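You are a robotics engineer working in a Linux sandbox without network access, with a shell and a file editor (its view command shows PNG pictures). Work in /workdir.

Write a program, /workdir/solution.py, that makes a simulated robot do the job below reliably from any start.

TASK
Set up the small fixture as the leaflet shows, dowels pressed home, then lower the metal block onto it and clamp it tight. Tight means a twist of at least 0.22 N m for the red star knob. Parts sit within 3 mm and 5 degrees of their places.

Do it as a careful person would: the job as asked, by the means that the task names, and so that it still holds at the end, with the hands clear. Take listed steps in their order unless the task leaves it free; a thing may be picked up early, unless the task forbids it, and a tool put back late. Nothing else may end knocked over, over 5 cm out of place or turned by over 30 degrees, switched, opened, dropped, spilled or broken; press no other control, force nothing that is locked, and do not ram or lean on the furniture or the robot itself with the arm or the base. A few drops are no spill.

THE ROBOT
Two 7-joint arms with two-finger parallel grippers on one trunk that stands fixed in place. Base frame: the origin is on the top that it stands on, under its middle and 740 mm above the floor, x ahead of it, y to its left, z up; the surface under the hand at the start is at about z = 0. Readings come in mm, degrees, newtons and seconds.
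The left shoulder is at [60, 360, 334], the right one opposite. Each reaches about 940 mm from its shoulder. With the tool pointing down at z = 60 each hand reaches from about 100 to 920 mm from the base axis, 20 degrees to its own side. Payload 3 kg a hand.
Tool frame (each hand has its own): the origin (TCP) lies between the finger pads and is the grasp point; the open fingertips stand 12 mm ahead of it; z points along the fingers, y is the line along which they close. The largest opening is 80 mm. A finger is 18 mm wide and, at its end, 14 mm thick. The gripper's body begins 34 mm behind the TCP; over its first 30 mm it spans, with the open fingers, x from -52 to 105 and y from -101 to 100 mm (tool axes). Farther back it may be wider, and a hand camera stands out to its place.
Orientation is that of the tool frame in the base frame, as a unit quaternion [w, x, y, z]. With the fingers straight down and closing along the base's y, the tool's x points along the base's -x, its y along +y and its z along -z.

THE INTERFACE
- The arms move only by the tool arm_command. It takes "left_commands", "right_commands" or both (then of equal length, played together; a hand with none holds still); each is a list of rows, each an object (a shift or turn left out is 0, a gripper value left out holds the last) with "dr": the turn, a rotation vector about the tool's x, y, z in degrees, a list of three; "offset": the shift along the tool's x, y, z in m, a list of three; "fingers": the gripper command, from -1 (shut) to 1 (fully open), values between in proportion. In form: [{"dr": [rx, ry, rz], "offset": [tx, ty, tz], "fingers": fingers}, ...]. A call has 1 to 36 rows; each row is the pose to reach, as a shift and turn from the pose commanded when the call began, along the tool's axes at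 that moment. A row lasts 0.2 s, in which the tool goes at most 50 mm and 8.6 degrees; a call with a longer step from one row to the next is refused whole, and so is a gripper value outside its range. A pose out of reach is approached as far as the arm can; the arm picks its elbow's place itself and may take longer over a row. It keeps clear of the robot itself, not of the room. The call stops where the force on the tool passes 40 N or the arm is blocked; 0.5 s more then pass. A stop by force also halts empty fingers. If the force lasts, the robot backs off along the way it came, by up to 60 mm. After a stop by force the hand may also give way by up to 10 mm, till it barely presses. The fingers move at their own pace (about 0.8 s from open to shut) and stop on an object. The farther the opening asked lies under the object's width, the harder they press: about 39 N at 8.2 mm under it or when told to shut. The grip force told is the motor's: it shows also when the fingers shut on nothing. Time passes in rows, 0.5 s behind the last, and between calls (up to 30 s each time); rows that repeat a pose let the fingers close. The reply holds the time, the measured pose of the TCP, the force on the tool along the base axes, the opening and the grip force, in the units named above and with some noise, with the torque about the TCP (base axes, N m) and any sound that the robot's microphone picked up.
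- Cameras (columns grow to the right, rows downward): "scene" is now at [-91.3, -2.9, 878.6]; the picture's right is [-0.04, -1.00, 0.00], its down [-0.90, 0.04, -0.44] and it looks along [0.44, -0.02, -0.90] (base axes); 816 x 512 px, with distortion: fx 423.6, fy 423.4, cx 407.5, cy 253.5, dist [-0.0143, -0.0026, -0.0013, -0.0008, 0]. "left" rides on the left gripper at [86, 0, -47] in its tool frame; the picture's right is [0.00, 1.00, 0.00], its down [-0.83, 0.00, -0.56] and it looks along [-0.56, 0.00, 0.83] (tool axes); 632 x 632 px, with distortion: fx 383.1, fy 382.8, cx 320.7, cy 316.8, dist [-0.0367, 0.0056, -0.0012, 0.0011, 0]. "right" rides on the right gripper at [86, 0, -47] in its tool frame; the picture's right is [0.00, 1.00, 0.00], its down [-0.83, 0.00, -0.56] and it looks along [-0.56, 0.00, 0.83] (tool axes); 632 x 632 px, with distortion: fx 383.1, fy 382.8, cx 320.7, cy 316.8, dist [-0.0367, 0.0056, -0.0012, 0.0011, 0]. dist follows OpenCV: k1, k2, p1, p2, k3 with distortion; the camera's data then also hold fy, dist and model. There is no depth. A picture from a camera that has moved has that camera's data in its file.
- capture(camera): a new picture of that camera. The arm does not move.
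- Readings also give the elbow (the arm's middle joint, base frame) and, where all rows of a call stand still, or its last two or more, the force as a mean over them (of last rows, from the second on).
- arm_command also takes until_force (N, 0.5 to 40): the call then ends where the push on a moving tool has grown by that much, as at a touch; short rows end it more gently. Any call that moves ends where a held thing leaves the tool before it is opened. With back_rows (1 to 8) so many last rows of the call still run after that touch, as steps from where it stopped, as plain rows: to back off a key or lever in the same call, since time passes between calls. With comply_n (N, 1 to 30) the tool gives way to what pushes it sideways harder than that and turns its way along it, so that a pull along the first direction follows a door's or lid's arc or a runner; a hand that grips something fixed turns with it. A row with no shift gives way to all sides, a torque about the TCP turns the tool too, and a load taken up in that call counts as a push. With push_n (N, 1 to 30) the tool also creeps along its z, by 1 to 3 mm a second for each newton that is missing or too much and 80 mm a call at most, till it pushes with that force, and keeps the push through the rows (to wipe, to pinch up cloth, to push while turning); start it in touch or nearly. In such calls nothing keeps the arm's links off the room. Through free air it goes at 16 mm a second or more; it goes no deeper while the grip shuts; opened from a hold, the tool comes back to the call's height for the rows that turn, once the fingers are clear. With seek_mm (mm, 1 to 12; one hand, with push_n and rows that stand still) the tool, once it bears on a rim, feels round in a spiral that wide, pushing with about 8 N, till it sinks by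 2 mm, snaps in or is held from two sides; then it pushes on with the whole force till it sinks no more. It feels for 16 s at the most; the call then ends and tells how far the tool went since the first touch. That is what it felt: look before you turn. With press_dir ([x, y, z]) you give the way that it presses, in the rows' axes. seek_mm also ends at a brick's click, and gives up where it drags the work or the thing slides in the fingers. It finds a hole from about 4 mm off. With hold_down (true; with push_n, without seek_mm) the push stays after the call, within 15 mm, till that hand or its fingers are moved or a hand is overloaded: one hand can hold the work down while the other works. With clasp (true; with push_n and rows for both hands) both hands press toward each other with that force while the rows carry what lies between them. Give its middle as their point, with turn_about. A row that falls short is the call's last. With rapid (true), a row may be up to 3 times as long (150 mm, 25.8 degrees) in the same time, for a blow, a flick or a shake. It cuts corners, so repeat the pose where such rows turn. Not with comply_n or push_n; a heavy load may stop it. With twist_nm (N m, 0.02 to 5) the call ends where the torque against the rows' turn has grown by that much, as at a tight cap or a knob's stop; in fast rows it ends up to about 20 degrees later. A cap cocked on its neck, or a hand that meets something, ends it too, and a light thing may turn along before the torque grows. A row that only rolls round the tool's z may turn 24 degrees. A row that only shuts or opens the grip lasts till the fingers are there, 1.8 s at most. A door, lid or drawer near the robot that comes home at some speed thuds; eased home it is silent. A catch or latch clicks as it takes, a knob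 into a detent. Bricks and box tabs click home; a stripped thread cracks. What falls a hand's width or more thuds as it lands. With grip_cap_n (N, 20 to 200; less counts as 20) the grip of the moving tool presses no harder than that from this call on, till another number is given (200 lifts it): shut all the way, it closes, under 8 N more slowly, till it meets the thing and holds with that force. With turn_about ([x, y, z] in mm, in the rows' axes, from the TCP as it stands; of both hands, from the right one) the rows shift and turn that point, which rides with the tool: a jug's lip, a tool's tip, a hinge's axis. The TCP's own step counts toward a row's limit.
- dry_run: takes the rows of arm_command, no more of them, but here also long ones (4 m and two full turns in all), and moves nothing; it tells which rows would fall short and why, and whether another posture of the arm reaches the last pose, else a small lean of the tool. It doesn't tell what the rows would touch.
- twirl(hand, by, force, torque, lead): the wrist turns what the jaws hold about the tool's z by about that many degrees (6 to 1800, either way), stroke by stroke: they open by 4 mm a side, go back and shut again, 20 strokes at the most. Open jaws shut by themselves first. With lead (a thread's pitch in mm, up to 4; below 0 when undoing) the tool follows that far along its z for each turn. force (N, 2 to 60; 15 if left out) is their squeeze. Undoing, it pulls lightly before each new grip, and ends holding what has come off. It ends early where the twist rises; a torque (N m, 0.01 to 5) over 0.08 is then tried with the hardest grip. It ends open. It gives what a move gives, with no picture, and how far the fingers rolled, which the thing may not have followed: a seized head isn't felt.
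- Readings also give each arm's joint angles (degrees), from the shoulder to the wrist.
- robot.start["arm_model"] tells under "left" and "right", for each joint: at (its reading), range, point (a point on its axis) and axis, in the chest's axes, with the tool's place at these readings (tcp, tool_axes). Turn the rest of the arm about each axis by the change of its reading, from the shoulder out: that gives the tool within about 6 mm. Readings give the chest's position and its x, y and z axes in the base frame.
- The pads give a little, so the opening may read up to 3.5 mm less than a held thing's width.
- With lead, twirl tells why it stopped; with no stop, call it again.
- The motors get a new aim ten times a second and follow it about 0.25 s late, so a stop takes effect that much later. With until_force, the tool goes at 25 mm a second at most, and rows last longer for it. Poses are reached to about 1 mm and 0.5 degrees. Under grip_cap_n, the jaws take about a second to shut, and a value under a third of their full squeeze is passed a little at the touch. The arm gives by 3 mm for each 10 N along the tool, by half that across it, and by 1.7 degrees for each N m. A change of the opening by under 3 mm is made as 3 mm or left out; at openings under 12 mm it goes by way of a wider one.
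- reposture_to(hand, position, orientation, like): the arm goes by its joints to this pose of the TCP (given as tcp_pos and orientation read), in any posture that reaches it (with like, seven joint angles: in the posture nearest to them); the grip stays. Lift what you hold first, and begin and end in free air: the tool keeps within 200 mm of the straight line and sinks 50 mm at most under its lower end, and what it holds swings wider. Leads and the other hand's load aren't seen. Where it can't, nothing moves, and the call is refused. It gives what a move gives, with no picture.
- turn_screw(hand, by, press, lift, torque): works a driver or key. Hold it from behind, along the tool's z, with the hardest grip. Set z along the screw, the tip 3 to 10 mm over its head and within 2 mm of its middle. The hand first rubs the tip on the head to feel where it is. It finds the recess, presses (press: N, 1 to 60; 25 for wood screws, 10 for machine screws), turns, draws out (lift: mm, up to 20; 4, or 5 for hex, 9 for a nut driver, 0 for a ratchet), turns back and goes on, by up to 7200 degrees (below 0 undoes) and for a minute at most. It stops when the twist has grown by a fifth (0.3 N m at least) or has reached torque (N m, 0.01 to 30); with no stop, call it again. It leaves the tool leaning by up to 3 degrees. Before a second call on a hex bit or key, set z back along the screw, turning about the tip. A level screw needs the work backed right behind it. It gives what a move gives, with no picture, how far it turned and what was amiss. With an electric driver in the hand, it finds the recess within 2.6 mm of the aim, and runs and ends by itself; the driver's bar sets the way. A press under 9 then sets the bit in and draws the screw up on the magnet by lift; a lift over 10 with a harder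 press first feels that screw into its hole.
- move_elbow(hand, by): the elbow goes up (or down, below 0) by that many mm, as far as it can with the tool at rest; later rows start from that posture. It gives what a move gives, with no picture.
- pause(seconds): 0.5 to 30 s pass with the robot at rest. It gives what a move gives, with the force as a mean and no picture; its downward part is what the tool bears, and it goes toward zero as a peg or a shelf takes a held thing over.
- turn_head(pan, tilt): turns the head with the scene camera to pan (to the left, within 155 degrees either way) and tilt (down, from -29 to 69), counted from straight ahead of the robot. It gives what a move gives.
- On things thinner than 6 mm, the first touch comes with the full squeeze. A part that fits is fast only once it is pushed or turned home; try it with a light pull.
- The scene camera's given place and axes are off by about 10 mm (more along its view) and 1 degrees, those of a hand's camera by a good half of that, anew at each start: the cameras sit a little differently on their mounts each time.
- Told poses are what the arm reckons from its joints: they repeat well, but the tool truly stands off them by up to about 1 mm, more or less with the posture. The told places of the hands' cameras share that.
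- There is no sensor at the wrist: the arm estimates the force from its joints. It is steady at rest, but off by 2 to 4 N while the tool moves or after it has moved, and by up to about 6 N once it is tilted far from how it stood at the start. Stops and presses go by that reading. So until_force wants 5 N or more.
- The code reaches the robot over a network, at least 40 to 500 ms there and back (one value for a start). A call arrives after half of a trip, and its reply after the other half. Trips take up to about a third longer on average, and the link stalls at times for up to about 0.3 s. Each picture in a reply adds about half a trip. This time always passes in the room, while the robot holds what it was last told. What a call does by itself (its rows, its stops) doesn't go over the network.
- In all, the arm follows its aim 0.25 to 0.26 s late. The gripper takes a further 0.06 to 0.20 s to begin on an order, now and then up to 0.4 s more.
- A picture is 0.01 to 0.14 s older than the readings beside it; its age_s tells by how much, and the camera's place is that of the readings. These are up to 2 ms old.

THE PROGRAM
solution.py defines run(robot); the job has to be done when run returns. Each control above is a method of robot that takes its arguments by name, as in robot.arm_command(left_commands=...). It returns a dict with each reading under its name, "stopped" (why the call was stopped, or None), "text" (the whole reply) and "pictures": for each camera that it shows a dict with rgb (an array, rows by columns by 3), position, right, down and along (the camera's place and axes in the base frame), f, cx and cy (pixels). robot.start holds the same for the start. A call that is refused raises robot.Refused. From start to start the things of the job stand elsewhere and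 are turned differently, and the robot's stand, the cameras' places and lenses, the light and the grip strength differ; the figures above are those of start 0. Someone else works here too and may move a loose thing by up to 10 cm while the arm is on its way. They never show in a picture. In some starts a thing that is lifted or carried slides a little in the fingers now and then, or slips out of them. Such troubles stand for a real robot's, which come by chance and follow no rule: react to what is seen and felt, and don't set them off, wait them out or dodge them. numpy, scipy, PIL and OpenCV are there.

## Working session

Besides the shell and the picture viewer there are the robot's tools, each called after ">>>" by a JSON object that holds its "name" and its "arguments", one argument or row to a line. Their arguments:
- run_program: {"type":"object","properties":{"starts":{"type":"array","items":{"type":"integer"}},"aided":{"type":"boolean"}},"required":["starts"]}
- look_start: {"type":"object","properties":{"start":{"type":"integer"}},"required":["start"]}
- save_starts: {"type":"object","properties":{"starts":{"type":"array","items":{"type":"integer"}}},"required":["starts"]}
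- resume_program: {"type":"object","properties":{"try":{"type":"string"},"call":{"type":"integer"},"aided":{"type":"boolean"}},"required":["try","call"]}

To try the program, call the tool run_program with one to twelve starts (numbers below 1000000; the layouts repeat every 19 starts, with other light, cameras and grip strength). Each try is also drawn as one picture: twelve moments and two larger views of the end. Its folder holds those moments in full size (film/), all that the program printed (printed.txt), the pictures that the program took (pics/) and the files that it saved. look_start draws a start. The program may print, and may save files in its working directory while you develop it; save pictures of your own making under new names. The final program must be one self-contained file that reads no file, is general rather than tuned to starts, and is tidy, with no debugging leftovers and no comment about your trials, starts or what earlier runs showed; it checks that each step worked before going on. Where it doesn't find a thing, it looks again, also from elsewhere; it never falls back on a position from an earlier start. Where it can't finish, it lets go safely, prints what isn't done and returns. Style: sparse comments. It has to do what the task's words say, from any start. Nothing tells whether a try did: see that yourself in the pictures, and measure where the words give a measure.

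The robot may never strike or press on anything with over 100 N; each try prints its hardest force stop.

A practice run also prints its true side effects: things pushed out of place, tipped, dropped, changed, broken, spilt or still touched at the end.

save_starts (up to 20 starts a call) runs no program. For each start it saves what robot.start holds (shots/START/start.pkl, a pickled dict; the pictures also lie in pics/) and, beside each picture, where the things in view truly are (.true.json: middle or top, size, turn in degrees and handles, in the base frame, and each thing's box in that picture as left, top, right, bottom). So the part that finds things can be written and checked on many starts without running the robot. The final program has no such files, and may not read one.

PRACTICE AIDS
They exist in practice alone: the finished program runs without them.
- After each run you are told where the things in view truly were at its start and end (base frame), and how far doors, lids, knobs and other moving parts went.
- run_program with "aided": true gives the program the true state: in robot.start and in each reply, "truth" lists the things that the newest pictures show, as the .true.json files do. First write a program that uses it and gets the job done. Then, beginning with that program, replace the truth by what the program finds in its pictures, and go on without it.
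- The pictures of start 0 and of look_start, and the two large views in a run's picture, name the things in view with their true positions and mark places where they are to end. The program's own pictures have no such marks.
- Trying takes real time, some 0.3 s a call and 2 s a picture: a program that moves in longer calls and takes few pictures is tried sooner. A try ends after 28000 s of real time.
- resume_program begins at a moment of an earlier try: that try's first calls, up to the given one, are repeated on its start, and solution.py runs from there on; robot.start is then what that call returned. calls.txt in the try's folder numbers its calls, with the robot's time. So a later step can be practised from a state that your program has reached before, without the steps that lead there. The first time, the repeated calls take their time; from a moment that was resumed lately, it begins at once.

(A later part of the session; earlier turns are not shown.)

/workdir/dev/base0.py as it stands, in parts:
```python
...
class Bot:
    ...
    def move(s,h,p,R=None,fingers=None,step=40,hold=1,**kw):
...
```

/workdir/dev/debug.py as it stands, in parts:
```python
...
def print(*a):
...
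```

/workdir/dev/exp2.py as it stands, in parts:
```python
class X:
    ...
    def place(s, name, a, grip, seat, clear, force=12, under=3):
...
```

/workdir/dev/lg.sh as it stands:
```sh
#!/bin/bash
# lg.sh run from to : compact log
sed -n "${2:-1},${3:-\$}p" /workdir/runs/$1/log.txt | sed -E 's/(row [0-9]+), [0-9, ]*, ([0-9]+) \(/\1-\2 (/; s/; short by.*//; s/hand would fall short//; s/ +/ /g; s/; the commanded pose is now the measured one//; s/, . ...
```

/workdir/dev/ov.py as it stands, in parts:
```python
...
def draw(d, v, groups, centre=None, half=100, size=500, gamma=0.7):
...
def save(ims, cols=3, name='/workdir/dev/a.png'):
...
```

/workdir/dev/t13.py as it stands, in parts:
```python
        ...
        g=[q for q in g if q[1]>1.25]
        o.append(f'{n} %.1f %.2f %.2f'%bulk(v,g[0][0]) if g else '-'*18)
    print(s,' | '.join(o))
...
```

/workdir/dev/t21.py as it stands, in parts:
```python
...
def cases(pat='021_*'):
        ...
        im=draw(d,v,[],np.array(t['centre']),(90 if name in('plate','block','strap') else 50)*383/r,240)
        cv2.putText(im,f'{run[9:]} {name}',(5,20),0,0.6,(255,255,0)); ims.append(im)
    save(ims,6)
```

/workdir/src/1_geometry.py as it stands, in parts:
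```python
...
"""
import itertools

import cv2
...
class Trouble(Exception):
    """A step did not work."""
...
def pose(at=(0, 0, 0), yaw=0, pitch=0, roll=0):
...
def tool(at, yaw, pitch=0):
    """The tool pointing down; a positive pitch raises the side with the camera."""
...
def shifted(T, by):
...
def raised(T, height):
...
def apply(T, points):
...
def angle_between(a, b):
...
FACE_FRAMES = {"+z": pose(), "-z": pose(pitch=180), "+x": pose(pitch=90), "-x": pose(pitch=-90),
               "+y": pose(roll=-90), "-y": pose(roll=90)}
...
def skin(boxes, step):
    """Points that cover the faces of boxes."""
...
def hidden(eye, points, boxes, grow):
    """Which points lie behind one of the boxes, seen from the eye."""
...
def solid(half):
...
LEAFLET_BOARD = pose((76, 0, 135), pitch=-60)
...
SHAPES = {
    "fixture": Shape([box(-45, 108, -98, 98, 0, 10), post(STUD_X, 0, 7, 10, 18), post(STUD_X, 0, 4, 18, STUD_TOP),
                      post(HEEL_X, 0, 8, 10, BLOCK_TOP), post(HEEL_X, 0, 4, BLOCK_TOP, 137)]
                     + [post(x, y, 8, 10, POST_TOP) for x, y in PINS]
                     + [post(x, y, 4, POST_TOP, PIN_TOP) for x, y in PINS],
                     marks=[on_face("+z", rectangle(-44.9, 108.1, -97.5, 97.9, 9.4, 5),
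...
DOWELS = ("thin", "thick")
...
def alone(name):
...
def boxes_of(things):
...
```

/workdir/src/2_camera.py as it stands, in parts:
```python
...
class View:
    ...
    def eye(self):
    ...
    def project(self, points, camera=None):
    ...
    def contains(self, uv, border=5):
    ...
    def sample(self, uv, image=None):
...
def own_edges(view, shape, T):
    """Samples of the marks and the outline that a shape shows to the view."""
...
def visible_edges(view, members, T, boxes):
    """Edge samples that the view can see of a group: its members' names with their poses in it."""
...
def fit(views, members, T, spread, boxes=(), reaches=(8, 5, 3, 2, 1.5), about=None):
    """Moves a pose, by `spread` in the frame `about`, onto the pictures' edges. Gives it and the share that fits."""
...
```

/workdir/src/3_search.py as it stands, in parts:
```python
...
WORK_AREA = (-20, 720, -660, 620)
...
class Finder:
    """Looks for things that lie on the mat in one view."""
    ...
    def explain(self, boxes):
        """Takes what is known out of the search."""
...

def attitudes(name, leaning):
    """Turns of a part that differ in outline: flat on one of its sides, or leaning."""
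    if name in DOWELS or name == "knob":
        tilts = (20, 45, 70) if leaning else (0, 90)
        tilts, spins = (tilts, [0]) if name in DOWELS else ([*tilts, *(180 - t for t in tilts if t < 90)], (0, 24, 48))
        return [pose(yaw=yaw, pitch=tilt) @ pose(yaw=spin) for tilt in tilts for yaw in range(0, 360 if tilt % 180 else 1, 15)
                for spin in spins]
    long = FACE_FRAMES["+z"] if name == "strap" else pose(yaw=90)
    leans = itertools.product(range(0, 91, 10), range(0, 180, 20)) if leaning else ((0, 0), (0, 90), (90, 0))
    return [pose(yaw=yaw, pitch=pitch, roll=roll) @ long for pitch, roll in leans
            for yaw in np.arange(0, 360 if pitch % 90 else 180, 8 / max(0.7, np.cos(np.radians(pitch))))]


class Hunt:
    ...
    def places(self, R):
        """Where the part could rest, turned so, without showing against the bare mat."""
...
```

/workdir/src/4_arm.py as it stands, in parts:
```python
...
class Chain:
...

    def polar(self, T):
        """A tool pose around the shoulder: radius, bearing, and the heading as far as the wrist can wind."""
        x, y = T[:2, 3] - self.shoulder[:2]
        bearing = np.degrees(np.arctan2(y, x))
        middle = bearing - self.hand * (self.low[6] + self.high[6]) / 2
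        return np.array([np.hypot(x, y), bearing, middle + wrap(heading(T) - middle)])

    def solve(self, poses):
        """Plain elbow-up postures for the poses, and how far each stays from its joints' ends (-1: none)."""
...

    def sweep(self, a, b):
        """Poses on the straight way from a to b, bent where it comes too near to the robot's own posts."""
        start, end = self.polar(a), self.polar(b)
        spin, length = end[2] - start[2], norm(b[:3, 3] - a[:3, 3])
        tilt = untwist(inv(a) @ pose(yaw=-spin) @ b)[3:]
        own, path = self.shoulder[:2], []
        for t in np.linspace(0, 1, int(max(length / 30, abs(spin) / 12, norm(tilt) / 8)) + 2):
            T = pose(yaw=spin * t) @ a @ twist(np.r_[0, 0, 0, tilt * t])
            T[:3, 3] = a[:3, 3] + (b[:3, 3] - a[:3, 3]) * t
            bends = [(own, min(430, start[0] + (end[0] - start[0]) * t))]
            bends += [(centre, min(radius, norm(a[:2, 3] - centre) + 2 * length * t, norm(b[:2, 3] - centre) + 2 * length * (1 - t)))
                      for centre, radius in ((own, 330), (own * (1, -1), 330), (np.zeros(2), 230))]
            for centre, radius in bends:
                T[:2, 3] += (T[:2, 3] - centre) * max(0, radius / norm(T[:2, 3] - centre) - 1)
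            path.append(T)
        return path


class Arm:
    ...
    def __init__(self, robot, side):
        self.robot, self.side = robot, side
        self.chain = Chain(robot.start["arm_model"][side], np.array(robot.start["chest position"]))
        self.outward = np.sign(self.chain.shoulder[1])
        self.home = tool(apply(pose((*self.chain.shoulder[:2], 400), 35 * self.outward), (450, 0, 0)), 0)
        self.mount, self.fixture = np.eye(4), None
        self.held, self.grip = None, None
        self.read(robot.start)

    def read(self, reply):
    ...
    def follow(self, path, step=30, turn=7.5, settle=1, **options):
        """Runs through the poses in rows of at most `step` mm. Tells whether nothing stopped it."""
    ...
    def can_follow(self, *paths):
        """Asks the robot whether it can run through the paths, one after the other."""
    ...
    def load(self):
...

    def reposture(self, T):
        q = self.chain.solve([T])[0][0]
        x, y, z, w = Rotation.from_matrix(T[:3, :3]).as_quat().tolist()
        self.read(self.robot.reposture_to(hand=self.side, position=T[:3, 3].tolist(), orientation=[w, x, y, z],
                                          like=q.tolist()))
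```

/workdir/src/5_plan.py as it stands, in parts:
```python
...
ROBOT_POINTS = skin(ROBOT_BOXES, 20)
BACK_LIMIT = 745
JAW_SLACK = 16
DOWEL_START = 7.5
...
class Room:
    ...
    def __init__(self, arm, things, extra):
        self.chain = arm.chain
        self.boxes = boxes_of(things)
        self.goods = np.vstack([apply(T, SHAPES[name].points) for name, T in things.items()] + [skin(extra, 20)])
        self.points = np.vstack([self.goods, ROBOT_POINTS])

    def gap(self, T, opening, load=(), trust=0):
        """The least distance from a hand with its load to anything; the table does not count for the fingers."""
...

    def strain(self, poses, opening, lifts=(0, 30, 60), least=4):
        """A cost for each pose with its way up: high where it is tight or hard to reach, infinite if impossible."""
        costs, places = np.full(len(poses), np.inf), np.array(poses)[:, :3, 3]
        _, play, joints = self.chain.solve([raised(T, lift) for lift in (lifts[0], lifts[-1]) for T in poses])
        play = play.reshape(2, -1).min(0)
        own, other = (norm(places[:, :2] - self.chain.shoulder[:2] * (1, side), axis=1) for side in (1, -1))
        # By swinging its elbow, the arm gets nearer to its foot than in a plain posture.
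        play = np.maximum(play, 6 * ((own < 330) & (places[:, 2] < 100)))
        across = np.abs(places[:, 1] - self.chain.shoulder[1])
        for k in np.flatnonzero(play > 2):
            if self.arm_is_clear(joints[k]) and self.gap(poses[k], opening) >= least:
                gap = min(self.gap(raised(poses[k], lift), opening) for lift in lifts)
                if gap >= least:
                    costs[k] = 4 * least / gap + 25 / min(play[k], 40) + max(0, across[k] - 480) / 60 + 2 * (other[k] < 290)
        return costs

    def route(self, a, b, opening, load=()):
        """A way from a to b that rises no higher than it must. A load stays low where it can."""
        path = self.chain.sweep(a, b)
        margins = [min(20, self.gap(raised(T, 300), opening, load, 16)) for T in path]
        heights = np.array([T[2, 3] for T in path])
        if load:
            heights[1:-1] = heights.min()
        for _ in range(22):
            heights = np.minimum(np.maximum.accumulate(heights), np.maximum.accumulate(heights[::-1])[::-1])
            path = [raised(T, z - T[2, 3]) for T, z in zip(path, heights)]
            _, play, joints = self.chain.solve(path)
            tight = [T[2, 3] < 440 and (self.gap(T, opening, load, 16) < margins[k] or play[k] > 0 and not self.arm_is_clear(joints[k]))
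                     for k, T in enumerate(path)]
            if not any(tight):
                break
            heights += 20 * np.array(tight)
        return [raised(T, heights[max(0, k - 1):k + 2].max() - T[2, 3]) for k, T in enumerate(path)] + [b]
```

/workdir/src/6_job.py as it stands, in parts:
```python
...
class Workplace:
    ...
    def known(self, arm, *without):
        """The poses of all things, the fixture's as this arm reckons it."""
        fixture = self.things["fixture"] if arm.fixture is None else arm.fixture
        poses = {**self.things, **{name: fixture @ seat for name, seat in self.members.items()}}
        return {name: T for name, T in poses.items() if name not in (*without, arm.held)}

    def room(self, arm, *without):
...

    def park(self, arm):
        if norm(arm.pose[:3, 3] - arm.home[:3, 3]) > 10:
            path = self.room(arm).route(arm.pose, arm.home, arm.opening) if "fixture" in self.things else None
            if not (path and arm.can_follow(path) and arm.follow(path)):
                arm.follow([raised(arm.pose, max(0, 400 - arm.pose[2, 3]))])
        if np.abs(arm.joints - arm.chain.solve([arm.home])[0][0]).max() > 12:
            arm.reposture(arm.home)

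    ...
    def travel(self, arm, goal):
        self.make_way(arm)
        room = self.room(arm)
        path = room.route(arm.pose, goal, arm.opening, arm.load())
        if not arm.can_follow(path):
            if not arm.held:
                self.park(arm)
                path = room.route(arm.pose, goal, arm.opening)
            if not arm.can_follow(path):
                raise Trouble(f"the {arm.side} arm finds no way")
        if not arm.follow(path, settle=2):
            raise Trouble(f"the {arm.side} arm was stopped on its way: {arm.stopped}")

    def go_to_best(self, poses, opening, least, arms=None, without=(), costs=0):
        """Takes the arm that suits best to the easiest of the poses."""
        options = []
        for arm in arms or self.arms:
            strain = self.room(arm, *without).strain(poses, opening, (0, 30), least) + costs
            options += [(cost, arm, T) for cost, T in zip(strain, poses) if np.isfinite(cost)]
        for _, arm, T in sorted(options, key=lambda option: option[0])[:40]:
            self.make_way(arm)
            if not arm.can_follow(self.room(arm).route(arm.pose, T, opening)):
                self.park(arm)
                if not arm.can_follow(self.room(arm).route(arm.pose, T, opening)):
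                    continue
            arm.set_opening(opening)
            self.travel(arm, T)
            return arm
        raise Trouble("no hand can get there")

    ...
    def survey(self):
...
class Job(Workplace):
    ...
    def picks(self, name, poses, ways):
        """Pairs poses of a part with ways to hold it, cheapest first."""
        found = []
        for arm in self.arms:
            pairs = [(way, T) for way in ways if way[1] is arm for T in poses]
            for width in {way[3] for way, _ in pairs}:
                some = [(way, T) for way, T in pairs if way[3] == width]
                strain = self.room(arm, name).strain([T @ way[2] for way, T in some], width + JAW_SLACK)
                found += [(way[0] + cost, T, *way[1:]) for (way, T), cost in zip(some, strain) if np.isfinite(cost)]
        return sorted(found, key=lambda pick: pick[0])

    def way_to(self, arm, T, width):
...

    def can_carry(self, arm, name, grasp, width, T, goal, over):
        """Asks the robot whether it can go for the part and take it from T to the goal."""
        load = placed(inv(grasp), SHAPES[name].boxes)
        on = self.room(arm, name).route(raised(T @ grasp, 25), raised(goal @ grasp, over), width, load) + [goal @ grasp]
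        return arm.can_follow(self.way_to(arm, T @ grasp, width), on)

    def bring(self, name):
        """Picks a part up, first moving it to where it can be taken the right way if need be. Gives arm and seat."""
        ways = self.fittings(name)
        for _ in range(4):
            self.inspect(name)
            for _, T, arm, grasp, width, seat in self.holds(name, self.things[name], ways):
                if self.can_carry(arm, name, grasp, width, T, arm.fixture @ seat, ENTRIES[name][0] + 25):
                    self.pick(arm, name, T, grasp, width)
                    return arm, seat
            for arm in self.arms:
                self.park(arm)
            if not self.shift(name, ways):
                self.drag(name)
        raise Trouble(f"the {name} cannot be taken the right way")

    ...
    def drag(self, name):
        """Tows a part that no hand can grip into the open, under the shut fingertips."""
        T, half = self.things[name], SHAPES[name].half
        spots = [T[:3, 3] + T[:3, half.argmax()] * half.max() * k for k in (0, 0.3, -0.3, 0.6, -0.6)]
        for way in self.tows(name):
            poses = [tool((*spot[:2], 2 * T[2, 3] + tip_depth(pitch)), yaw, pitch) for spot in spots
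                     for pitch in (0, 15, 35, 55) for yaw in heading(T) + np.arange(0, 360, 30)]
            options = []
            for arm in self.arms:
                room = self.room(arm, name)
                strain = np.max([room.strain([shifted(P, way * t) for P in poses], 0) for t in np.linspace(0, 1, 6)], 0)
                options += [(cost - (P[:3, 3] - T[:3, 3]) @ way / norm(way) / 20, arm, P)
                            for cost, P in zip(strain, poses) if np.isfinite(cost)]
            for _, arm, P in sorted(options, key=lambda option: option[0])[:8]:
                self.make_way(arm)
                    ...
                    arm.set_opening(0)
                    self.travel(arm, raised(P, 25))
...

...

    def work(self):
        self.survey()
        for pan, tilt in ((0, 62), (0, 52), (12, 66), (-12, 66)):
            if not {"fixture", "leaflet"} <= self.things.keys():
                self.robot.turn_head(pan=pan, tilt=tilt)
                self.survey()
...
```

```bash
cd /workdir; python3 dev/listtruth.py | awk '/^[a-z]/{name=$0; printf "\n%s: ", name; next} {gsub(/[\[\],(]/,"",$0); printf "(%d,%d) ", $2,$3}'; echo
```

```text
clamp strap: (477,22) (394,-452) (179,-253) (231,-277) (397,-311) (432,-319) (343,-392) (409,-387) (390,-306) (445,-322) (344,-240) (352,-403) (232,-290) (289,-302) (198,-56) (263,-259) (392,-323) (275,-396) (337,-166) 
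dowel holder: (415,220) (415,170) (415,270) (415,70) (365,220) (415,120) (365,220) (415,170) (415,170) (415,270) (0,0) (415,120) (365,120) (315,120) (415,170) (415,270) (415,270) (415,170) (415,270) 
leaflet: (621,-71) (587,-14) (623,-6) (587,-58) (553,-61) (626,-42) (549,-34) (584,-116) (631,-35) (604,91) (515,89) (612,-82) (567,-114) (524,-100) (581,-57) (597,53) (630,44) (623,-94) (580,190) 
metal block: (273,-206) (256,-305) (147,-57) (339,-334) (267,-259) (168,-106) (205,-197) (198,-63) (237,-273) (124,-136) (83,-196) (219,-314) (397,-334) (452,-390) (382,-243) (180,-50) (237,-141) (207,-205) (301,-301) 
pallet plate: (294,360) (191,182) (245,259) (293,187) (149,163) (377,263) (76,140) (224,247) (254,324) (124,135) (180,201) (155,179) (127,173) (160,114) (173,216) (294,336) (240,300) (178,44) (254,244) 
red star knob: (366,-382) (602,-300) (405,-249) (0,0) (206,-114) (459,-512) (375,-202) (299,-225) (496,-272) (264,-212) (444,-191) (559,-439) (250,-482) (0,0) (189,-286) (433,-175) (362,-119) (473,-155) (257,-102) 
thick dowel: (354,168) (384,78) (168,54) (315,24) (306,195) (175,56) (210,-104) (312,120) (349,117) (287,338) (295,190) (476,53) (304,74) (374,-55) (238,67) (226,80) (469,20) (556,199) (377,187) 
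thin dowel: (211,139) (354,129) (301,420) (220,1) (262,160) (231,18) (298,193) (488,181) (389,305) (442,173) (312,399) (478,-48) (169,-112) (359,199) (437,64) (396,384) (324,181) (495,132) (187,65) (448,367) (480,66) (519,354) (550,111) (485,290) (510,215) (531,69) (558,217) (562,289) (451,301) (564,362) (660,153) (513,117) (483,40) (522,371) (507,272) (611,325) (655,183) (528,423) 
```

View /workdir/start0/pics/000_scene.png

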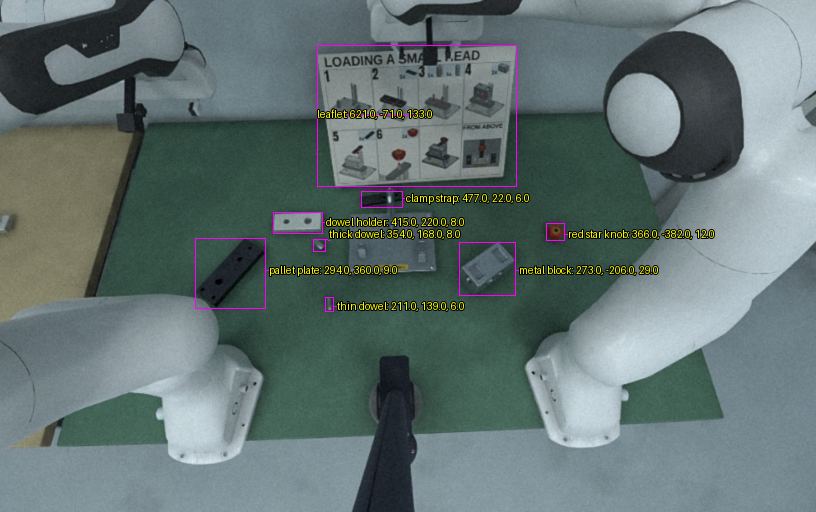

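```bash
cd /workdir; cp -r src dev/src_022; python3 - <<'E'
import re
def sub(p, a, b, n=1):
    s=open(p).read(); assert s.count(a)>=1, (p,a); open(p,'w').write(s.replace(a,b) if n==0 else s.replace(a,b,n))
p='src/4_arm.py'
sub(p,'''    def polar(self, T):
        """A tool pose around the shoulder: radius, bearing, and the heading as far as the wrist can wind."""
        x, y = T[:2, 3] - self.shoulder[:2]
        bearing = np.degrees(np.arctan2(y, x))
        middle = bearing - self.hand * (self.low[6] + self.high[6]) / 2
''','''    def polar(self, T, wrist=None):
        """A tool pose around the shoulder: radius, bearing, and the heading as far as the wrist is or can be wound."""
        x, y = T[:2, 3] - self.shoulder[:2]
        bearing = np.degrees(np.arctan2(y, x))
        middle = bearing - self.hand * ((self.low[6] + self.high[6]) / 2 if wrist is None else wrist)
''')
sub(p,'''    def sweep(self, a, b):''','''    def sweep(self, a, b, wrist=None):''')
sub(p,'start, end = self.polar(a), self.polar(b)','start, end = self.polar(a, wrist), self.polar(b)')
s=open(p).read(); s=s[:s.index('    def reposture(self, T):')]+'''    def is_swung(self):
        return abs(self.joints[2]) > 15

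    def straighten(self):
        """Raises an elbow that has swung aside."""
        if self.is_swung():
            with contextlib.suppress(self.robot.Refused):
                self.read(self.robot.move_elbow(hand=self.side, by=400))
'''
open(p,'w').write(s)
sub(p,'''        self.mount, self.fixture = np.eye(4), None''','''        self.stretched = tool((450, -120 * self.outward, 380), 0)
        self.mount, self.fixture = np.eye(4), None''')
sub('src/1_geometry.py','import itertools\n','import contextlib\nimport itertools\n')
p='src/5_plan.py'
sub(p,'BACK_LIMIT = 745\n','')
sub(p,'''        self.chain = arm.chain
''','''        self.arm, self.chain = arm, arm.chain
        # A wall may stand close behind the leaflet.
        self.back = (things["leaflet"] @ LEAFLET_BOARD)[0, 3] + 110 if "leaflet" in things else 670
''')
sub(p,'BACK_LIMIT','self.back',0)
sub(p,'def strain(self, poses, opening, lifts=(0, 30, 60), least=4):','def strain(self, poses, opening, lifts=(0, 30, 60), least=4, swing=False):')
sub(p,'play = np.maximum(play, 6 * ((own < 330) & (places[:, 2] < 100)))','play = np.maximum(play, 3 * (swing & (own < 330) & (places[:, 2] < 100)))')
sub(p,'path = self.chain.sweep(a, b)','path = self.chain.sweep(a, b, self.arm.joints[6] if a is self.arm.pose else None)')
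s=open(p).read()+'''
    def routes(self, goal, opening, load=()):
        """The direct way from where the arm is, and then ways round."""
        start = self.arm.pose
        yield self.route(start, goal, opening, load)
        asides = [shifted(start, pose(yaw=yaw)[:3, 0] * 100 + 30 * Z) for yaw in (0, 45, -45, 90, -90)]
        for via in [*asides, tool((380, 60 * self.arm.outward, 320), 0), self.arm.home]:
            if self.gap(via, opening, load) > 15 and self.chain.solve([via])[1][0] > 5:
                yield self.route(start, via, opening, load) + self.route(via, goal, opening, load)
'''
open(p,'w').write(s)
p='src/6_job.py'
s=open(p).read()
a=s.index('    def park(self, arm):'); b=s.index('    def go_to_best(')
s=s[:a]+'''    def move(self, arm, goal):
        arm.straighten()
        path = next((path for path in self.room(arm).routes(goal, arm.opening, arm.load()) if arm.can_follow(path)), None)
        if path is None:
            raise Trouble(f"the {arm.side} arm finds no way")
        if not arm.follow(path, settle=2):
            raise Trouble(f"the {arm.side} arm was stopped on its way: {arm.stopped}")

    def park(self, arm):
        """Takes an arm out of the way, and unwinds it if its elbow stays swung."""
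        if norm(arm.pose[:3, 3] - arm.home[:3, 3]) < 10:
            return
        for goal in (arm.home, arm.stretched, arm.home):
            try:
                self.move(arm, goal)
            except Trouble:
                arm.follow([raised(arm.pose, max(0, 380 - arm.pose[2, 3]))], until_force=15)
                self.move(arm, goal)
            arm.straighten()
            if goal is arm.home and not arm.is_swung():
                return

    def make_way(self, arm):
        for other in self.arms:
            if other is not arm:
                self.park(other)

    def travel(self, arm, goal):
        self.make_way(arm)
        self.move(arm, goal)

'''+s[b:]
open(p,'w').write(s)
sub(p,'''        fixture = self.things["fixture"] if arm.fixture is None else arm.fixture
        poses = {**self.things, **{name: fixture @ seat for name, seat in self.members.items()}}
''','''        fixture = self.things.get("fixture") if arm.fixture is None else arm.fixture
        poses = {**self.things, **{name: fixture @ seat for name, seat in self.members.items() if fixture is not None}}
''')
sub(p,'''            for width in {way[3] for way, _ in pairs}:
                some = [(way, T) for way, T in pairs if way[3] == width]
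                strain = self.room(arm, name).strain([T @ way[2] for way, T in some], width + JAW_SLACK)
''','''            for width in {way[3] for way, _ in pairs}:
                some = [(way, T) for way, T in pairs if way[3] == width]
                strain = self.room(arm, name).strain([T @ way[2] for way, T in some], width + JAW_SLACK, swing=ways[0][4] is None)
''')
sub(p,'''        self.make_way(arm)
        return self.room(arm).route(arm.pose, raised(T, 50), width + JAW_SLACK) + [T]''','''        self.make_way(arm)
        arm.straighten()
        return self.room(arm).route(arm.pose, raised(T, 50), width + JAW_SLACK) + [T]''')
sub(p,'''    def can_carry(self, arm, name, grasp, width, T, goal, over):''','''    def can_carry(self, arm, name, grasp, width, T, goal, over, plain=False):''')
sub(p,'''        return arm.can_follow(self.way_to(arm, T @ grasp, width), on)''','''        return (not plain or arm.chain.solve(on)[1].min() > 2) and arm.can_follow(self.way_to(arm, T @ grasp, width), on)''')
sub(p,'ENTRIES[name][0] + 25):\n                    self.pick','ENTRIES[name][0] + 25, True):\n                    self.pick')
sub(p,'for P in poses], 0) for t in','for P in poses], 0, swing=True) for t in')
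E
grep -n "first survey\|def survey" -A4 src/6_job.py; dev/lg.sh 020_start3 1 12
```

```text
116:    def survey(self):
117-        for arm in self.arms:
118-            self.park(arm)
119-        return self.notice(self.scene(), True)
120-
#1 t1 l [550.3 110.9 400.2] f [-0.8 0.2 0.1] o 79.9 
#2 t5 repost l [429.1 617.8 400. ] f [-0.5 -0.7 -0.5] o 79.9 
#3 t6 r [ 532.9 -377. 415.7] f [ 0.3 -0.4 -0.7] o 79.9 
#4 t8 repost r [ 428.3 -618.9 399.5] f [0.5 0.1 1.2] o 79.9 
pic 001 scene #5
= ['knob']
> calibrate left
#8 t20 l [394.4 -65.5 234.4] f [-2.9 1.4 1.1] o 79.9 
#9 t23 l [ 389. -150.3 205.7] f [0.3 0.4 1. ] o 79.9 
pic 002 left #10
#13 t27 l [ 344.6 -164.9 207.1] f [-0.7 0.5 0.4] o 79.9 
```

```bash
cd /workdir; python3 - <<'E'
p='src/6_job.py'; s=open(p).read()
s=s.replace('''    def work(self):
        self.survey()
''','''    def work(self):
        for arm in self.arms:
            arm.follow([raised(arm.pose, arm.home[2, 3] - arm.pose[2, 3])])
        self.survey()
''')
open(p,'w').write(s)
E
cd dev; cat > t23.py <<'E'
from t21 import *
ims=[]
for run,name,ns,t in cases():
    sc=[int(os.path.basename(f)[:3]) for f in sorted(glob.glob(f'/workdir/runs/{run}/*_s_*.pkl'))]
    b=max(n for n in sc if n<ns[0])
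    d0,v0=load(run,b); d1,v1=load(run,ns[0])
    a0,a1=np.log(v0.image+10),np.log(v1.image+10)
    diff=a1-a0; diff-=np.median(diff,(0,1))
    m=cv2.GaussianBlur(norm(diff,axis=2),(0,0),0.8)
    print(run,name,b,ns,t and (t['centre'],t['tilt']),'noise %.3f %.3f'%(np.median(m),np.percentile(m,95)))
    im=(255*(d1['pic']['rgb']/255.)**.7).astype(np.uint8)[110:400,200:620]
    mm=np.clip(m*500,0,255).astype(np.uint8)[110:400,200:620]
    x=np.vstack([im,np.dstack([mm]*3)]).copy(); cv2.putText(x,f'{run[9:]} {name}',(5,20),0,0.6,(255,255,0)); ims.append(x)
save(ims[:8],4); save(ims[8:16],4,'/workdir/dev/b.png')
E
python3 t23.py
```

```text
021_start12 knob 33 [37, 38, 39, 40, 41] None noise 0.012 0.042
021_start12 strap 42 [46, 47, 48, 49, 50] None noise 0.012 0.060
021_start12 block 51 [55, 56, 57, 58, 59] None noise 0.011 0.044
021_start13 thin 16 [20, 21, 22, 23, 24] ([170.0, 82.0, 6.0], 90) noise 0.018 1.006
021_start14 knob 34 [38, 39, 40, 41, 42] ([462.0, 2.0, 18.0], 90) noise 0.012 0.216
021_start14 strap 43 [47, 48, 49, 50, 51] ([193.0, -53.0, 6.0], 0) noise 0.012 0.084
021_start14 block 52 [56, 57, 58, 59, 60] ([222.0, -69.0, 34.0], 77) noise 0.012 0.364
021_start15 knob 55 [59, 60, 61, 62, 63] ([308.0, 43.0, 138.0], 0) noise 0.011 0.467
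021_start15 strap 64 [68, 69, 70, 71, 72] None noise 0.011 0.225
021_start16 thin 10 [15, 16, 17, 18, 19] ([310.0, 166.0, 6.0], 90) noise 0.011 0.044
021_start16 knob 20 [24, 25, 26, 27, 28] ([355.0, -78.0, 12.0], 0) noise 0.011 0.049
021_start16 thick 35 [39, 40, 41, 42, 43] ([242.0, 35.0, 8.0], 90) noise 0.012 0.337
021_start16 strap 44 [48, 49, 50, 51, 52] ([331.0, 30.0, 16.0], 180) noise 0.011 0.035
021_start16 plate 53 [57, 58, 59, 60, 61] None noise 0.013 0.271
021_start16 block 62 [66, 67, 68, 69, 70] ([276.0, 132.0, 45.0], 12) noise 0.012 0.176
021_start17 thin 10 [14, 15, 16, 17, 18] ([516.0, 220.0, 6.0], 90) noise 0.019 0.094
021_start17 knob 19 [23, 24, 25, 26, 27] ([199.0, -115.0, 15.0], 39) noise 0.018 0.086
021_start17 thick 32 [36, 37, 38, 39, 40] ([501.0, 263.0, 8.0], 90) noise 0.017 0.049
021_start17 strap 41 [45, 46, 47, 48, 49] ([267.0, -51.0, 13.0], 167) noise 0.017 0.048
021_start17 plate 50 [54, 55, 56, 57, 58] ([178.0, 43.0, 9.0], 0) noise 0.018 0.099
021_start18 thin 10 [14, 15, 16, 17, 18] ([272.0, 278.0, 14.0], 30) noise 0.013 0.087
021_start18 knob 19 [23, 24, 25, 26, 27] ([454.0, 75.0, 18.0], 90) noise 0.013 0.090
021_start3 knob 24 [28, 29, 30, 31, 32] None noise 0.025 0.062
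021_start3 thick 33 [37, 38, 39, 40, 41] None noise 0.026 0.073
021_start3 strap 44 [48, 49, 50, 51, 52] None noise 0.026 0.074
021_start3 block 53 [57, 58, 59, 60, 61] None noise 0.025 0.074
```

View /workdir/dev/a.png

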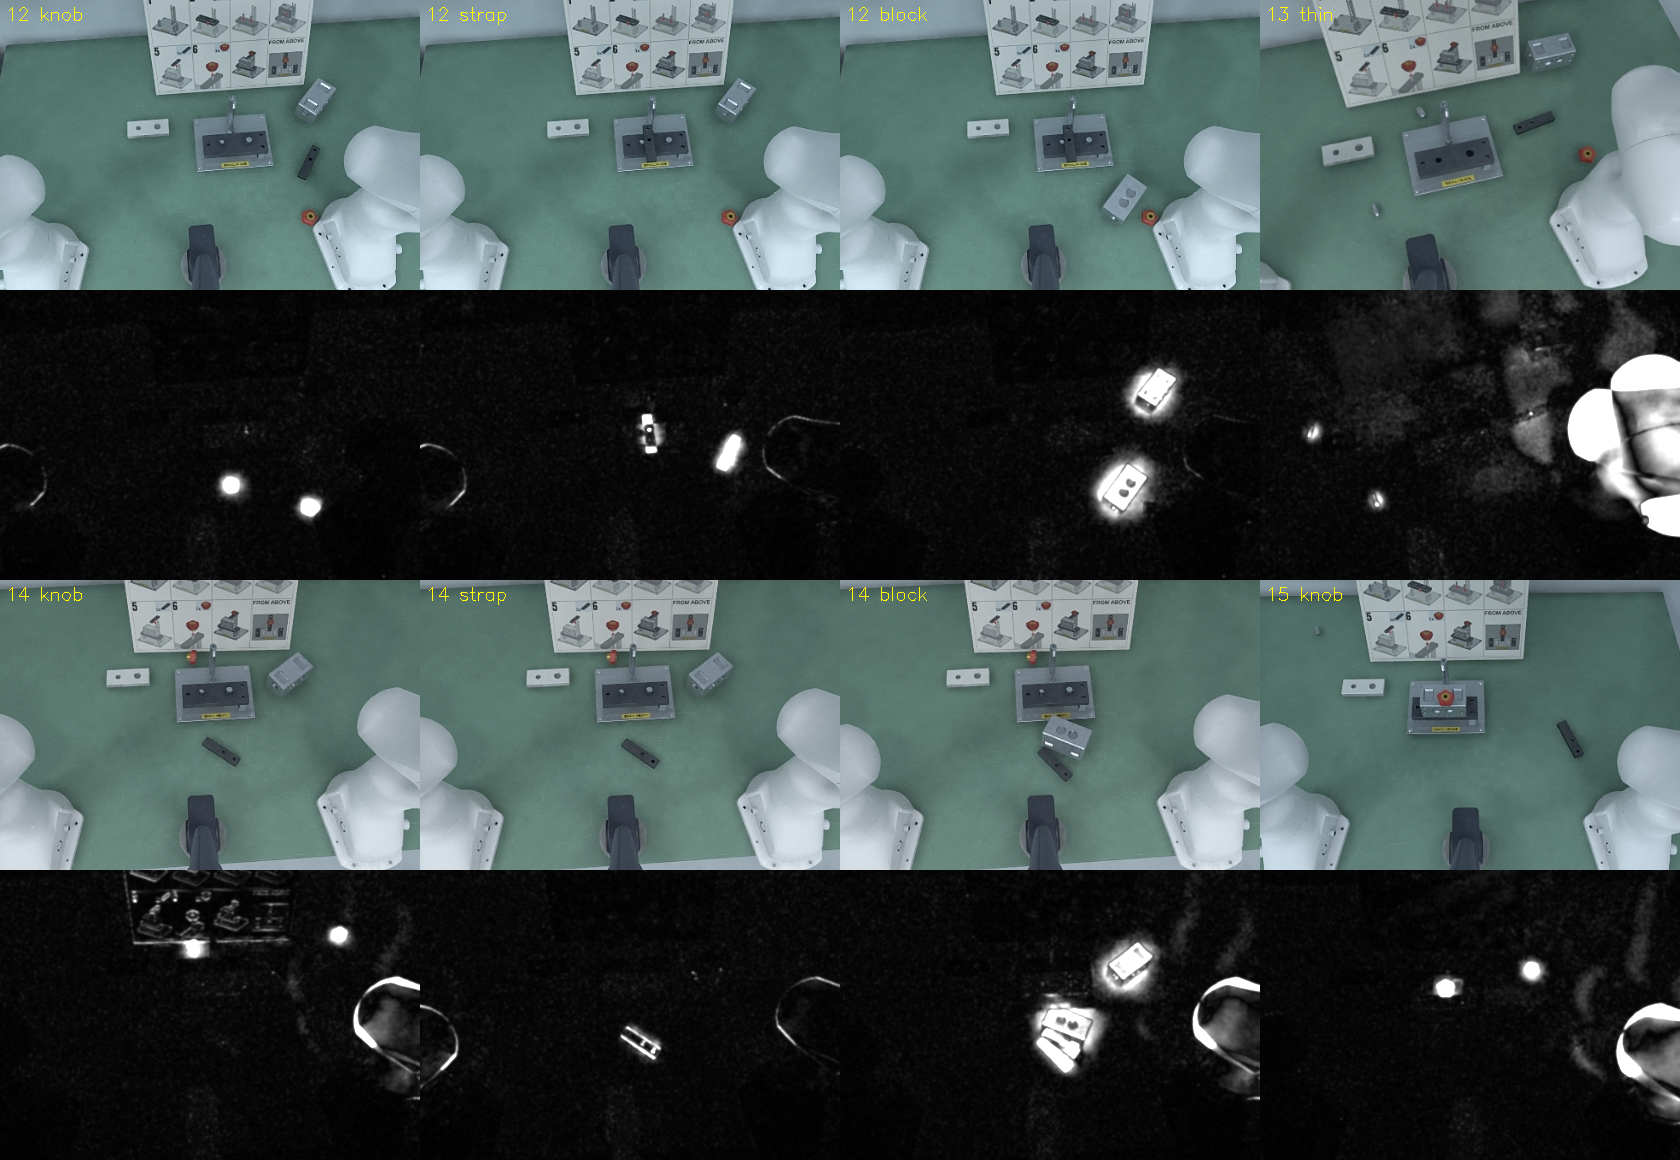

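```bash
cd /workdir; python3 - <<'E'
p='src/3_search.py'; s=open(p).read()
s=s[:s.index('def attitudes(name, leaning):')]+'''def changes(before, after, known, boxes):
    """Where two pictures from one place differ, but for the known things: the points on the table or boxes, and their sizes."""
    change = np.log(after.image + 10) - np.log(before.image + 10)
    change = cv2.GaussianBlur(norm(change - np.median(change, (0, 1)), axis=2), (0, 0), 0.8)
    finder = Finder(after)
    finder.explain(known)
    mask = (change * finder.free > max(0.17, 7 * np.median(change))).astype(np.uint8)
    _, _, stats, middles = cv2.connectedComponentsWithStats(cv2.morphologyEx(mask, cv2.MORPH_CLOSE, np.ones((5, 5))))
    for area, middle in zip(stats[1:, cv2.CC_STAT_AREA], middles[1:]):
        ray = after.pose[:3, :3] @ np.r_[(middle - after.centre) / after.focal, 1]
        points = after.eye + ray * (np.arange(10, 160, 4)[:, None] - after.eye[2]) / ray[2]
        point = points[hidden(after.eye, points, boxes, 0).argmin()]
        if area > 5 and WORK_AREA[0] < point[0] < WORK_AREA[1] and WORK_AREA[2] < point[1] < WORK_AREA[3]:
            yield point, np.sqrt(area) * norm(point - after.eye) / after.focal[0]


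def whole(name):
    return "whole " + name if "whole " + name in SHAPES else name


def attitudes(name, leaning):
    """Turns of a part that differ in outline: flat on one of its sides, or leaning."""
    if name in DOWELS or name == "knob":
        tilts = (20, 45, 70) if leaning else (0, 90)
        tilts, spins = (tilts, [0]) if name in DOWELS else ([*tilts, *(180 - t for t in tilts if t < 90)], (0, 24, 48))
        return [pose(yaw=yaw, pitch=tilt) @ pose(yaw=spin) for tilt in tilts for yaw in range(0, 360 if tilt % 180 else 1, 15)
                for spin in spins]
    long = FACE_FRAMES["+z"] if name == "strap" else pose(yaw=90)
    leans = itertools.product(range(0, 91, 10), range(0, 180, 20)) if leaning else ((0, 0), (0, 90), (90, 0))
    return [pose(yaw=yaw, pitch=pitch, roll=roll) @ long for pitch, roll in leans
            for yaw in np.arange(0, 360 if pitch % 90 else 180, 8 / max(0.7, np.cos(np.radians(pitch))))]


class Hunt:
    """Looks for a fallen part in any attitude, in several views of one place."""

    CELL, CELLS = 4, (100, 100, 60)

    def __init__(self, views, name, centre, radius, things):
        self.views, self.name, self.boxes, self.shape = views, name, boxes_of(things), SHAPES[whole(name)]
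        self.origin = np.r_[centre[:2] - self.CELL * self.CELLS[0] / 2, 0]
        self.fields = [self.edge_field(view) for view in views]
        grid = self.origin + self.CELL * np.indices(self.CELLS).reshape(3, -1).T
        self.columns = grid[(grid[:, 2] == 0) & (norm(grid[:, :2] - centre[:2], axis=1) < radius)]
        self.possible = np.ones(len(grid), bool)
        for view in views:
            finder, uv = Finder(view), view.project(grid)
            cue = cv2.dilate(np.maximum(finder.red, finder.yellow) if name == "knob" else finder.foreign, np.ones((9, 9)))
            empty = self.possible & view.contains(uv) & (view.sample(uv.reshape(self.CELLS[0], -1, 2), cue).ravel() < 0.4)
            self.possible[empty] = hidden(view.eye, grid[empty], [*self.boxes, *view.cover], 3)
        self.possible = self.possible.reshape(self.CELLS)
        self.floors = [self.floor(self.boxes), self.floor(boxes_of({"fixture": things["fixture"]})[:1])]

    def cells(self, points):
        return tuple(np.moveaxis(np.clip(np.round((points - self.origin) / self.CELL), 0, np.array(self.CELLS) - 1).astype(int), -1, 0))

    def floor(self, boxes):
        """The height of what stands in each cell."""
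        points, heights = skin(boxes, self.CELL - 1), np.zeros(self.CELLS[:2])
        np.maximum.at(heights, self.cells(points)[:2], points[:, 2])
        return heights

    @staticmethod
    def edge_field(view):
        """The edges' doubled directions, spread over some pixels."""
        gradient = cv2.Sobel(view.image, -1, 1, 0) / 8 + 1j * cv2.Sobel(view.image, -1, 0, 1) / 8
        field = (gradient ** 2).sum(2) / ((np.abs(gradient) ** 2).sum(2) + 20)
        return cv2.GaussianBlur(np.dstack([field.real, field.imag]).astype(np.float32), (0, 0), 2.5)

    def places(self, R):
        """Where the part could rest, turned so, without showing against the bare mat."""
        hull = apply(R, self.shape.hull)
        core = hull[::len(hull) // 20] * (1 - 3 / norm(hull, axis=1).max())
        body = apply(R, skin(solid(self.shape.half - 3), 9)) if len(hull) == 24 else core
        under = self.cells(self.columns[:, None] + body)[:2]
        heights = [(floor[under] - body[:, 2]).max(1) + body[:, 2].min() - hull[:, 2].min() for floor in self.floors]
        found = np.unique(np.vstack([self.columns + Z * z[:, None] for z in heights]), axis=0)
        return found[self.possible[self.cells(found[:, None] + core)].mean(1) > 0.85]

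    def best_place(self, R):
        places = self.places(R)
        if not len(places):
            return 0, R
        scores, middle = np.zeros(len(places)), shifted(R, np.median(places, 0))
        for view, field in zip(self.views, self.fields):
            edges = own_edges(view, self.shape, middle)
            edges = edges[::len(edges) // 40 + 1]
            along = view.project(apply(middle, edges[:, :3] + edges[:, 3:])) - view.project(apply(middle, edges[:, :3]))
            angle = 2 * np.arctan2(along[:, 0], -along[:, 1])
            uv = view.project(places[:, None] + apply(R, edges[:, :3]))
            scores += ((view.sample(uv, field) * np.c_[np.cos(angle), np.sin(angle)]).sum(2) * view.contains(uv)).mean(1)
        return scores.max(), shifted(R, places[scores.argmax()])

    def fitted(self, T, reaches=(9, 6, 4, 2.5, 1.5)):
        """A pose moved onto the edges, and the share of them that fit; those that are not seen count a little."""
        members = alone(whole(self.name))
        T, share = fit(self.views, members, T, [8, 8, 8, 8, 8, 8], self.boxes, reaches)
        seen = (sum(len(visible_edges(view, members, T, self.boxes)) for view in self.views)
                / max(1, sum(len(own_edges(view, self.shape, T)) for view in self.views)))
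        return T, share * seen + 0.3 * (1 - seen)

    def best(self, seeds, leaning):
        ranked = sorted((self.best_place(R) for R in attitudes(self.name, leaning)), key=lambda pair: -pair[0])
        found = [self.fitted(T) for T in [*seeds, *(T for score, T in ranked[:30] if score > 0)]]
        best = max(found, key=lambda pair: pair[1], default=(None, 0))
        if best[1] and self.name not in (*DOWELS, "knob"):
            flips = itertools.product((0, 180), range(0, 360, 90 if self.name == "block" else 180))
            best = max((self.fitted(best[0] @ pose(yaw=yaw, pitch=pitch), (3, 2, 1.5)) for yaw, pitch in flips), key=lambda pair: pair[1])
        return best
'''
open(p,'w').write(s)
E
cd dev; cat > t22.py <<'E'
from t21 import *
import time,sys
ims=[]
sel=sys.argv[1:]
for run,name,ns,t in cases():
    if sel and name not in sel and run[9:]+name not in sel and run[9:] not in sel: continue
    sc=[int(os.path.basename(f)[:3]) for f in sorted(glob.glob(f'/workdir/runs/{run}/*_s_*.pkl'))]
    b=max(n for n in sc if n<ns[0])
    db,vb=load(run,b); da,va=load(run,ns[0])
    L=[load(run,n) for n in ns[1:]]
    d0=L[0][0]; F=d0['fixture']
    views=[]
    for d,v in L:
        v.pose=F@inv(d['fixture'])@v.pose; views.append(v)
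    things={k:T for k,T in d0['things'].items() if k!=name}; things.update({k:F@T for k,T in d0['members'].items()})
    old=da['things'][name]
    ch=list(changes(vb,va,boxes_of({k:T for k,T in da['things'].items() if k!='fixture'}),boxes_of(things)))
    size=2*np.sqrt(np.prod(np.sort(SHAPES[name].half)[1:]))
    ch.sort(key=lambda c: abs(np.log(c[1]/size))+norm(c[0][:2]-F[:2,3])/200)
    print(run,name,t and (t['centre'],t['tilt']),'size %.0f'%size,[(c[0].round(),round(c[1])) for c in ch[:3]])
    if not ch: continue
    c=ch[0][0]
    if norm(c[:2]-F[:2,3])>200: continue
    t0=time.time()
    h=Hunt(views,name,c,14+SHAPES[name].half.max()*0.4,things); t1=time.time()
    T,q=h.best([],False); t2=time.time(); q0=q
    if q<0.75:
        T2,q2=h.best([],True)
        if q2>q: T,q=T2,q2
    print('   ->',None if T is None else (T[:3,3],round(angle_between(T[:3,2],Z))),'%.2f %.2f'%(q0,q),'times %.0f %.0f %.0f'%(t1-t0,t2-t1,time.time()-t2),flush=True)
    if T is None: continue
    pickle.dump(T,open(f'/tmp/hunt_{run}_{name}.pkl','wb'))
    for d,v in L[:3]:
        im=draw(d,v,[(alone(whole(name)),T,(255,255,0))],T[:3,3],(norm(SHAPES[name].half)+18)*383/norm(v.eye-T[:3,3]),200)
        cv2.putText(im,f'{run[9:]} {name} {q:.2f}',(5,14),0,0.45,(0,255,255)); ims.append(im)
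save(ims,9,os.environ.get('OUT','/workdir/dev/a.png'))
E
export OMP_NUM_THREADS=1 OPENBLAS_NUM_THREADS=1; (OUT=/workdir/dev/b.png timeout 550 python3 t22.py block plate > /tmp/o2.txt 2>&1 &) ; timeout 550 python3 t22.py thin thick knob strap; cat /tmp/o2.txt
```

```text
021_start12 knob None size 38 [(array([177., -96.,  10.]), 23), (array([160., -55.,  10.]), 16), (array([  95., -259.,   10.]), 53)]
   -> None 0.00 0.00 times 2 0 0
021_start12 strap None size 48 [(array([276., -87.,  70.]), 58), (array([ 227., -285.,   10.]), 48), (array([ 168., -386.,   10.]), 17)]
   -> (array([272.53, -85.35,  74.17]), 1) 0.77 0.77 times 1 3 0
021_start13 thin ([170.0, 82.0, 6.0], 90) size 18 [(array([164.,  81.,  10.]), 31), (array([ 308., -323.,   10.]), 13), (array([356., 186.,  10.]), 14)]
   -> (array([169.99,  81.99,   7.54]), 89) 0.65 0.65 times 1 1 2
021_start14 knob ([462.0, 2.0, 18.0], 90) size 38 [(array([457.,  -8.,  10.]), 51), (array([ 458., -415.,   10.]), 26), (array([ 196., -421.,   10.]), 75)]
   -> (array([463.88,   0.09,  17.03]), 93) 0.64 0.64 times 2 3 3
021_start14 strap ([193.0, -53.0, 6.0], 0) size 48 [(array([177., -47.,  10.]), 27), (array([225., -50.,  10.]), 11), (array([193., -91.,  10.]), 11)]
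   -> (array([193.15, -50.94,   5.07]), 179) 0.93 0.93 times 1 0 0
021_start15 knob ([308.0, 43.0, 138.0], 0) size 38 [(array([318.,  41., 130.]), 47), (array([ 412., -177.,   10.]), 26), (array([ 174., -280.,   10.]), 13)]
   -> (array([307.85,  42.18, 138.19]), 1) 0.52 0.72 times 2 3 6
021_start15 strap None size 48 [(array([318.,  42., 130.]), 47), (array([344., 169.,  10.]), 72), (array([63., 49., 10.]), 43)]
   -> (array([289.18,  37.68,  42.04]), 102) 0.31 0.44 times 2 2 21
021_start16 thin ([310.0, 166.0, 6.0], 90) size 18 [(array([301., 161.,  10.]), 22), (array([171., 400.,  10.]), 28), (array([305., 528.,  10.]), 46)]
   -> (array([308.51, 167.09,   5.75]), 90) 0.61 0.61 times 1 1 3
021_start16 knob ([355.0, -78.0, 12.0], 0) size 38 [(array([358., -73.,  10.]), 51), (array([ 347., -145.,   10.]), 18), (array([173., 400.,  10.]), 30)]
   -> (array([356.31, -76.78,  12.18]), 2) 0.85 0.85 times 2 3 0
021_start16 thick ([242.0, 35.0, 8.0], 90) size 21 [(array([241.,  34.,  10.]), 40), (array([ 402., -175.,   10.]), 16), (array([ 383., -151.,   10.]), 11)]
   -> (array([241.91,  34.54,   6.94]), 86) 0.53 0.60 times 1 1 3
021_start16 strap ([331.0, 30.0, 16.0], 180) size 48 [(array([329.,  31.,  14.]), 71), (array([ 393., -342.,   10.]), 45), (array([ 185., -400.,   10.]), 13)]
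   -> (array([330.35,  31.26,  15.52]), 179) 0.73 0.73 times 2 5 23
021_start17 thin ([516.0, 220.0, 6.0], 90) size 18 [(array([509., 213.,  10.]), 27), (array([504., 120.,  10.]), 8), (array([201., 403.,  10.]), 44)]
021_start17 knob ([199.0, -115.0, 15.0], 39) size 38 [(array([ 199., -118.,   10.]), 57), (array([ 438., -152.,   10.]), 15), (array([ 473., -184.,   10.]), 18)]
   -> (array([ 198.76, -115.35,   14.77]), 40) 0.51 0.79 times 2 3 4
021_start17 thick ([501.0, 263.0, 8.0], 90) size 21 [(array([507., 305.,  10.]), 22), (array([494., 254.,  10.]), 34), (array([159., 382.,  10.]), 29)]
021_start17 strap ([267.0, -51.0, 13.0], 167) size 48 [(array([262., -51.,  10.]), 76), (array([ 269., -374.,   10.]), 35)]
   -> (array([266.91, -51.37,  13.51]), 167) 0.90 0.90 times 1 2 0
021_start18 thin ([272.0, 278.0, 14.0], 30) size 18 [(array([193.,  51.,  10.]), 17), (array([279., 276.,  10.]), 15), (array([186.,  74.,  10.]), 9)]
   -> None 0.00 0.00 times 1 0 0
021_start18 knob ([454.0, 75.0, 18.0], 90) size 38 [(array([445.,  79.,  10.]), 28), (array([ 279., -105.,   10.]), 33), (array([176., 393.,  10.]), 52)]
   -> (array([456.11,  74.84,  17.49]), 87) 0.61 0.61 times 2 3 6
021_start3 knob None size 38 [(array([ 302., -132.,   14.]), 42), (array([ 323., -182.,   70.]), 8), (array([ 323., -117.,   70.]), 6)]
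   -> (array([ 296.89, -152.53,   33.5 ]), 77) 0.47 0.47 times 2 3 5
021_start3 thick None size 21 [(array([294.,  15.,  10.]), 17), (array([ 325., -116.,   70.]), 8), (array([ 323., -179.,   70.]), 7)]
   -> (array([307.71,  21.56,   8.47]), 91) 0.59 0.59 times 1 1 3
021_start3 strap None size 48 [(array([ 343., -200.,   70.]), 64), (array([ 146., -179.,   10.]), 46), (array([ 419., -256.,   10.]), 21)]
   -> (array([ 347.69, -199.2 ,   74.11]), 178) 0.72 0.72 times 1 2 21
021_start12 block None size 78 [(array([ 387., -321.,   10.]), 86), (array([ 143., -207.,   10.]), 136), (array([ 468., -401.,   10.]), 18)]
021_start14 block ([222.0, -69.0, 34.0], 77) size 78 [(array([ 373., -243.,   10.]), 94), (array([218., -68.,  10.]), 149), (array([ 192., -430.,   10.]), 90)]
   -> None 0.00 0.00 times 1 0 12
021_start16 plate None size 94 [(array([222.,  48.,  10.]), 134), (array([219., 294.,  10.]), 76), (array([ 187., -453.,   10.]), 92)]
   -> (array([228.88,  51.98,  13.38]), 166) 0.23 0.31 times 1 2 22
021_start16 block ([276.0, 132.0, 45.0], 12) size 78 [(array([279., 139.,  10.]), 117), (array([ 245., -155.,   10.]), 91), (array([374., 246.,  10.]), 28)]
   -> (array([274.75, 132.14,  45.78]), 12) 0.81 0.81 times 1 4 0
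021_start17 plate ([178.0, 43.0, 9.0], 0) size 94 [(array([203., -12.,  10.]), 17), (array([ 185., -387.,   10.]), 37), (array([225.,  88.,  10.]), 14)]
   -> (array([213.44, -23.61,  14.69]), 173) 0.36 0.36 times 1 3 24
021_start3 block None size 78 [(array([ 316., -221.,   70.]), 128), (array([ 418., -294.,   10.]), 22), (array([ 401., -346.,   10.]), 16)]
   -> (array([ 309.04, -197.77,   61.15]), 88) 0.33 0.34 times 1 3 23
```

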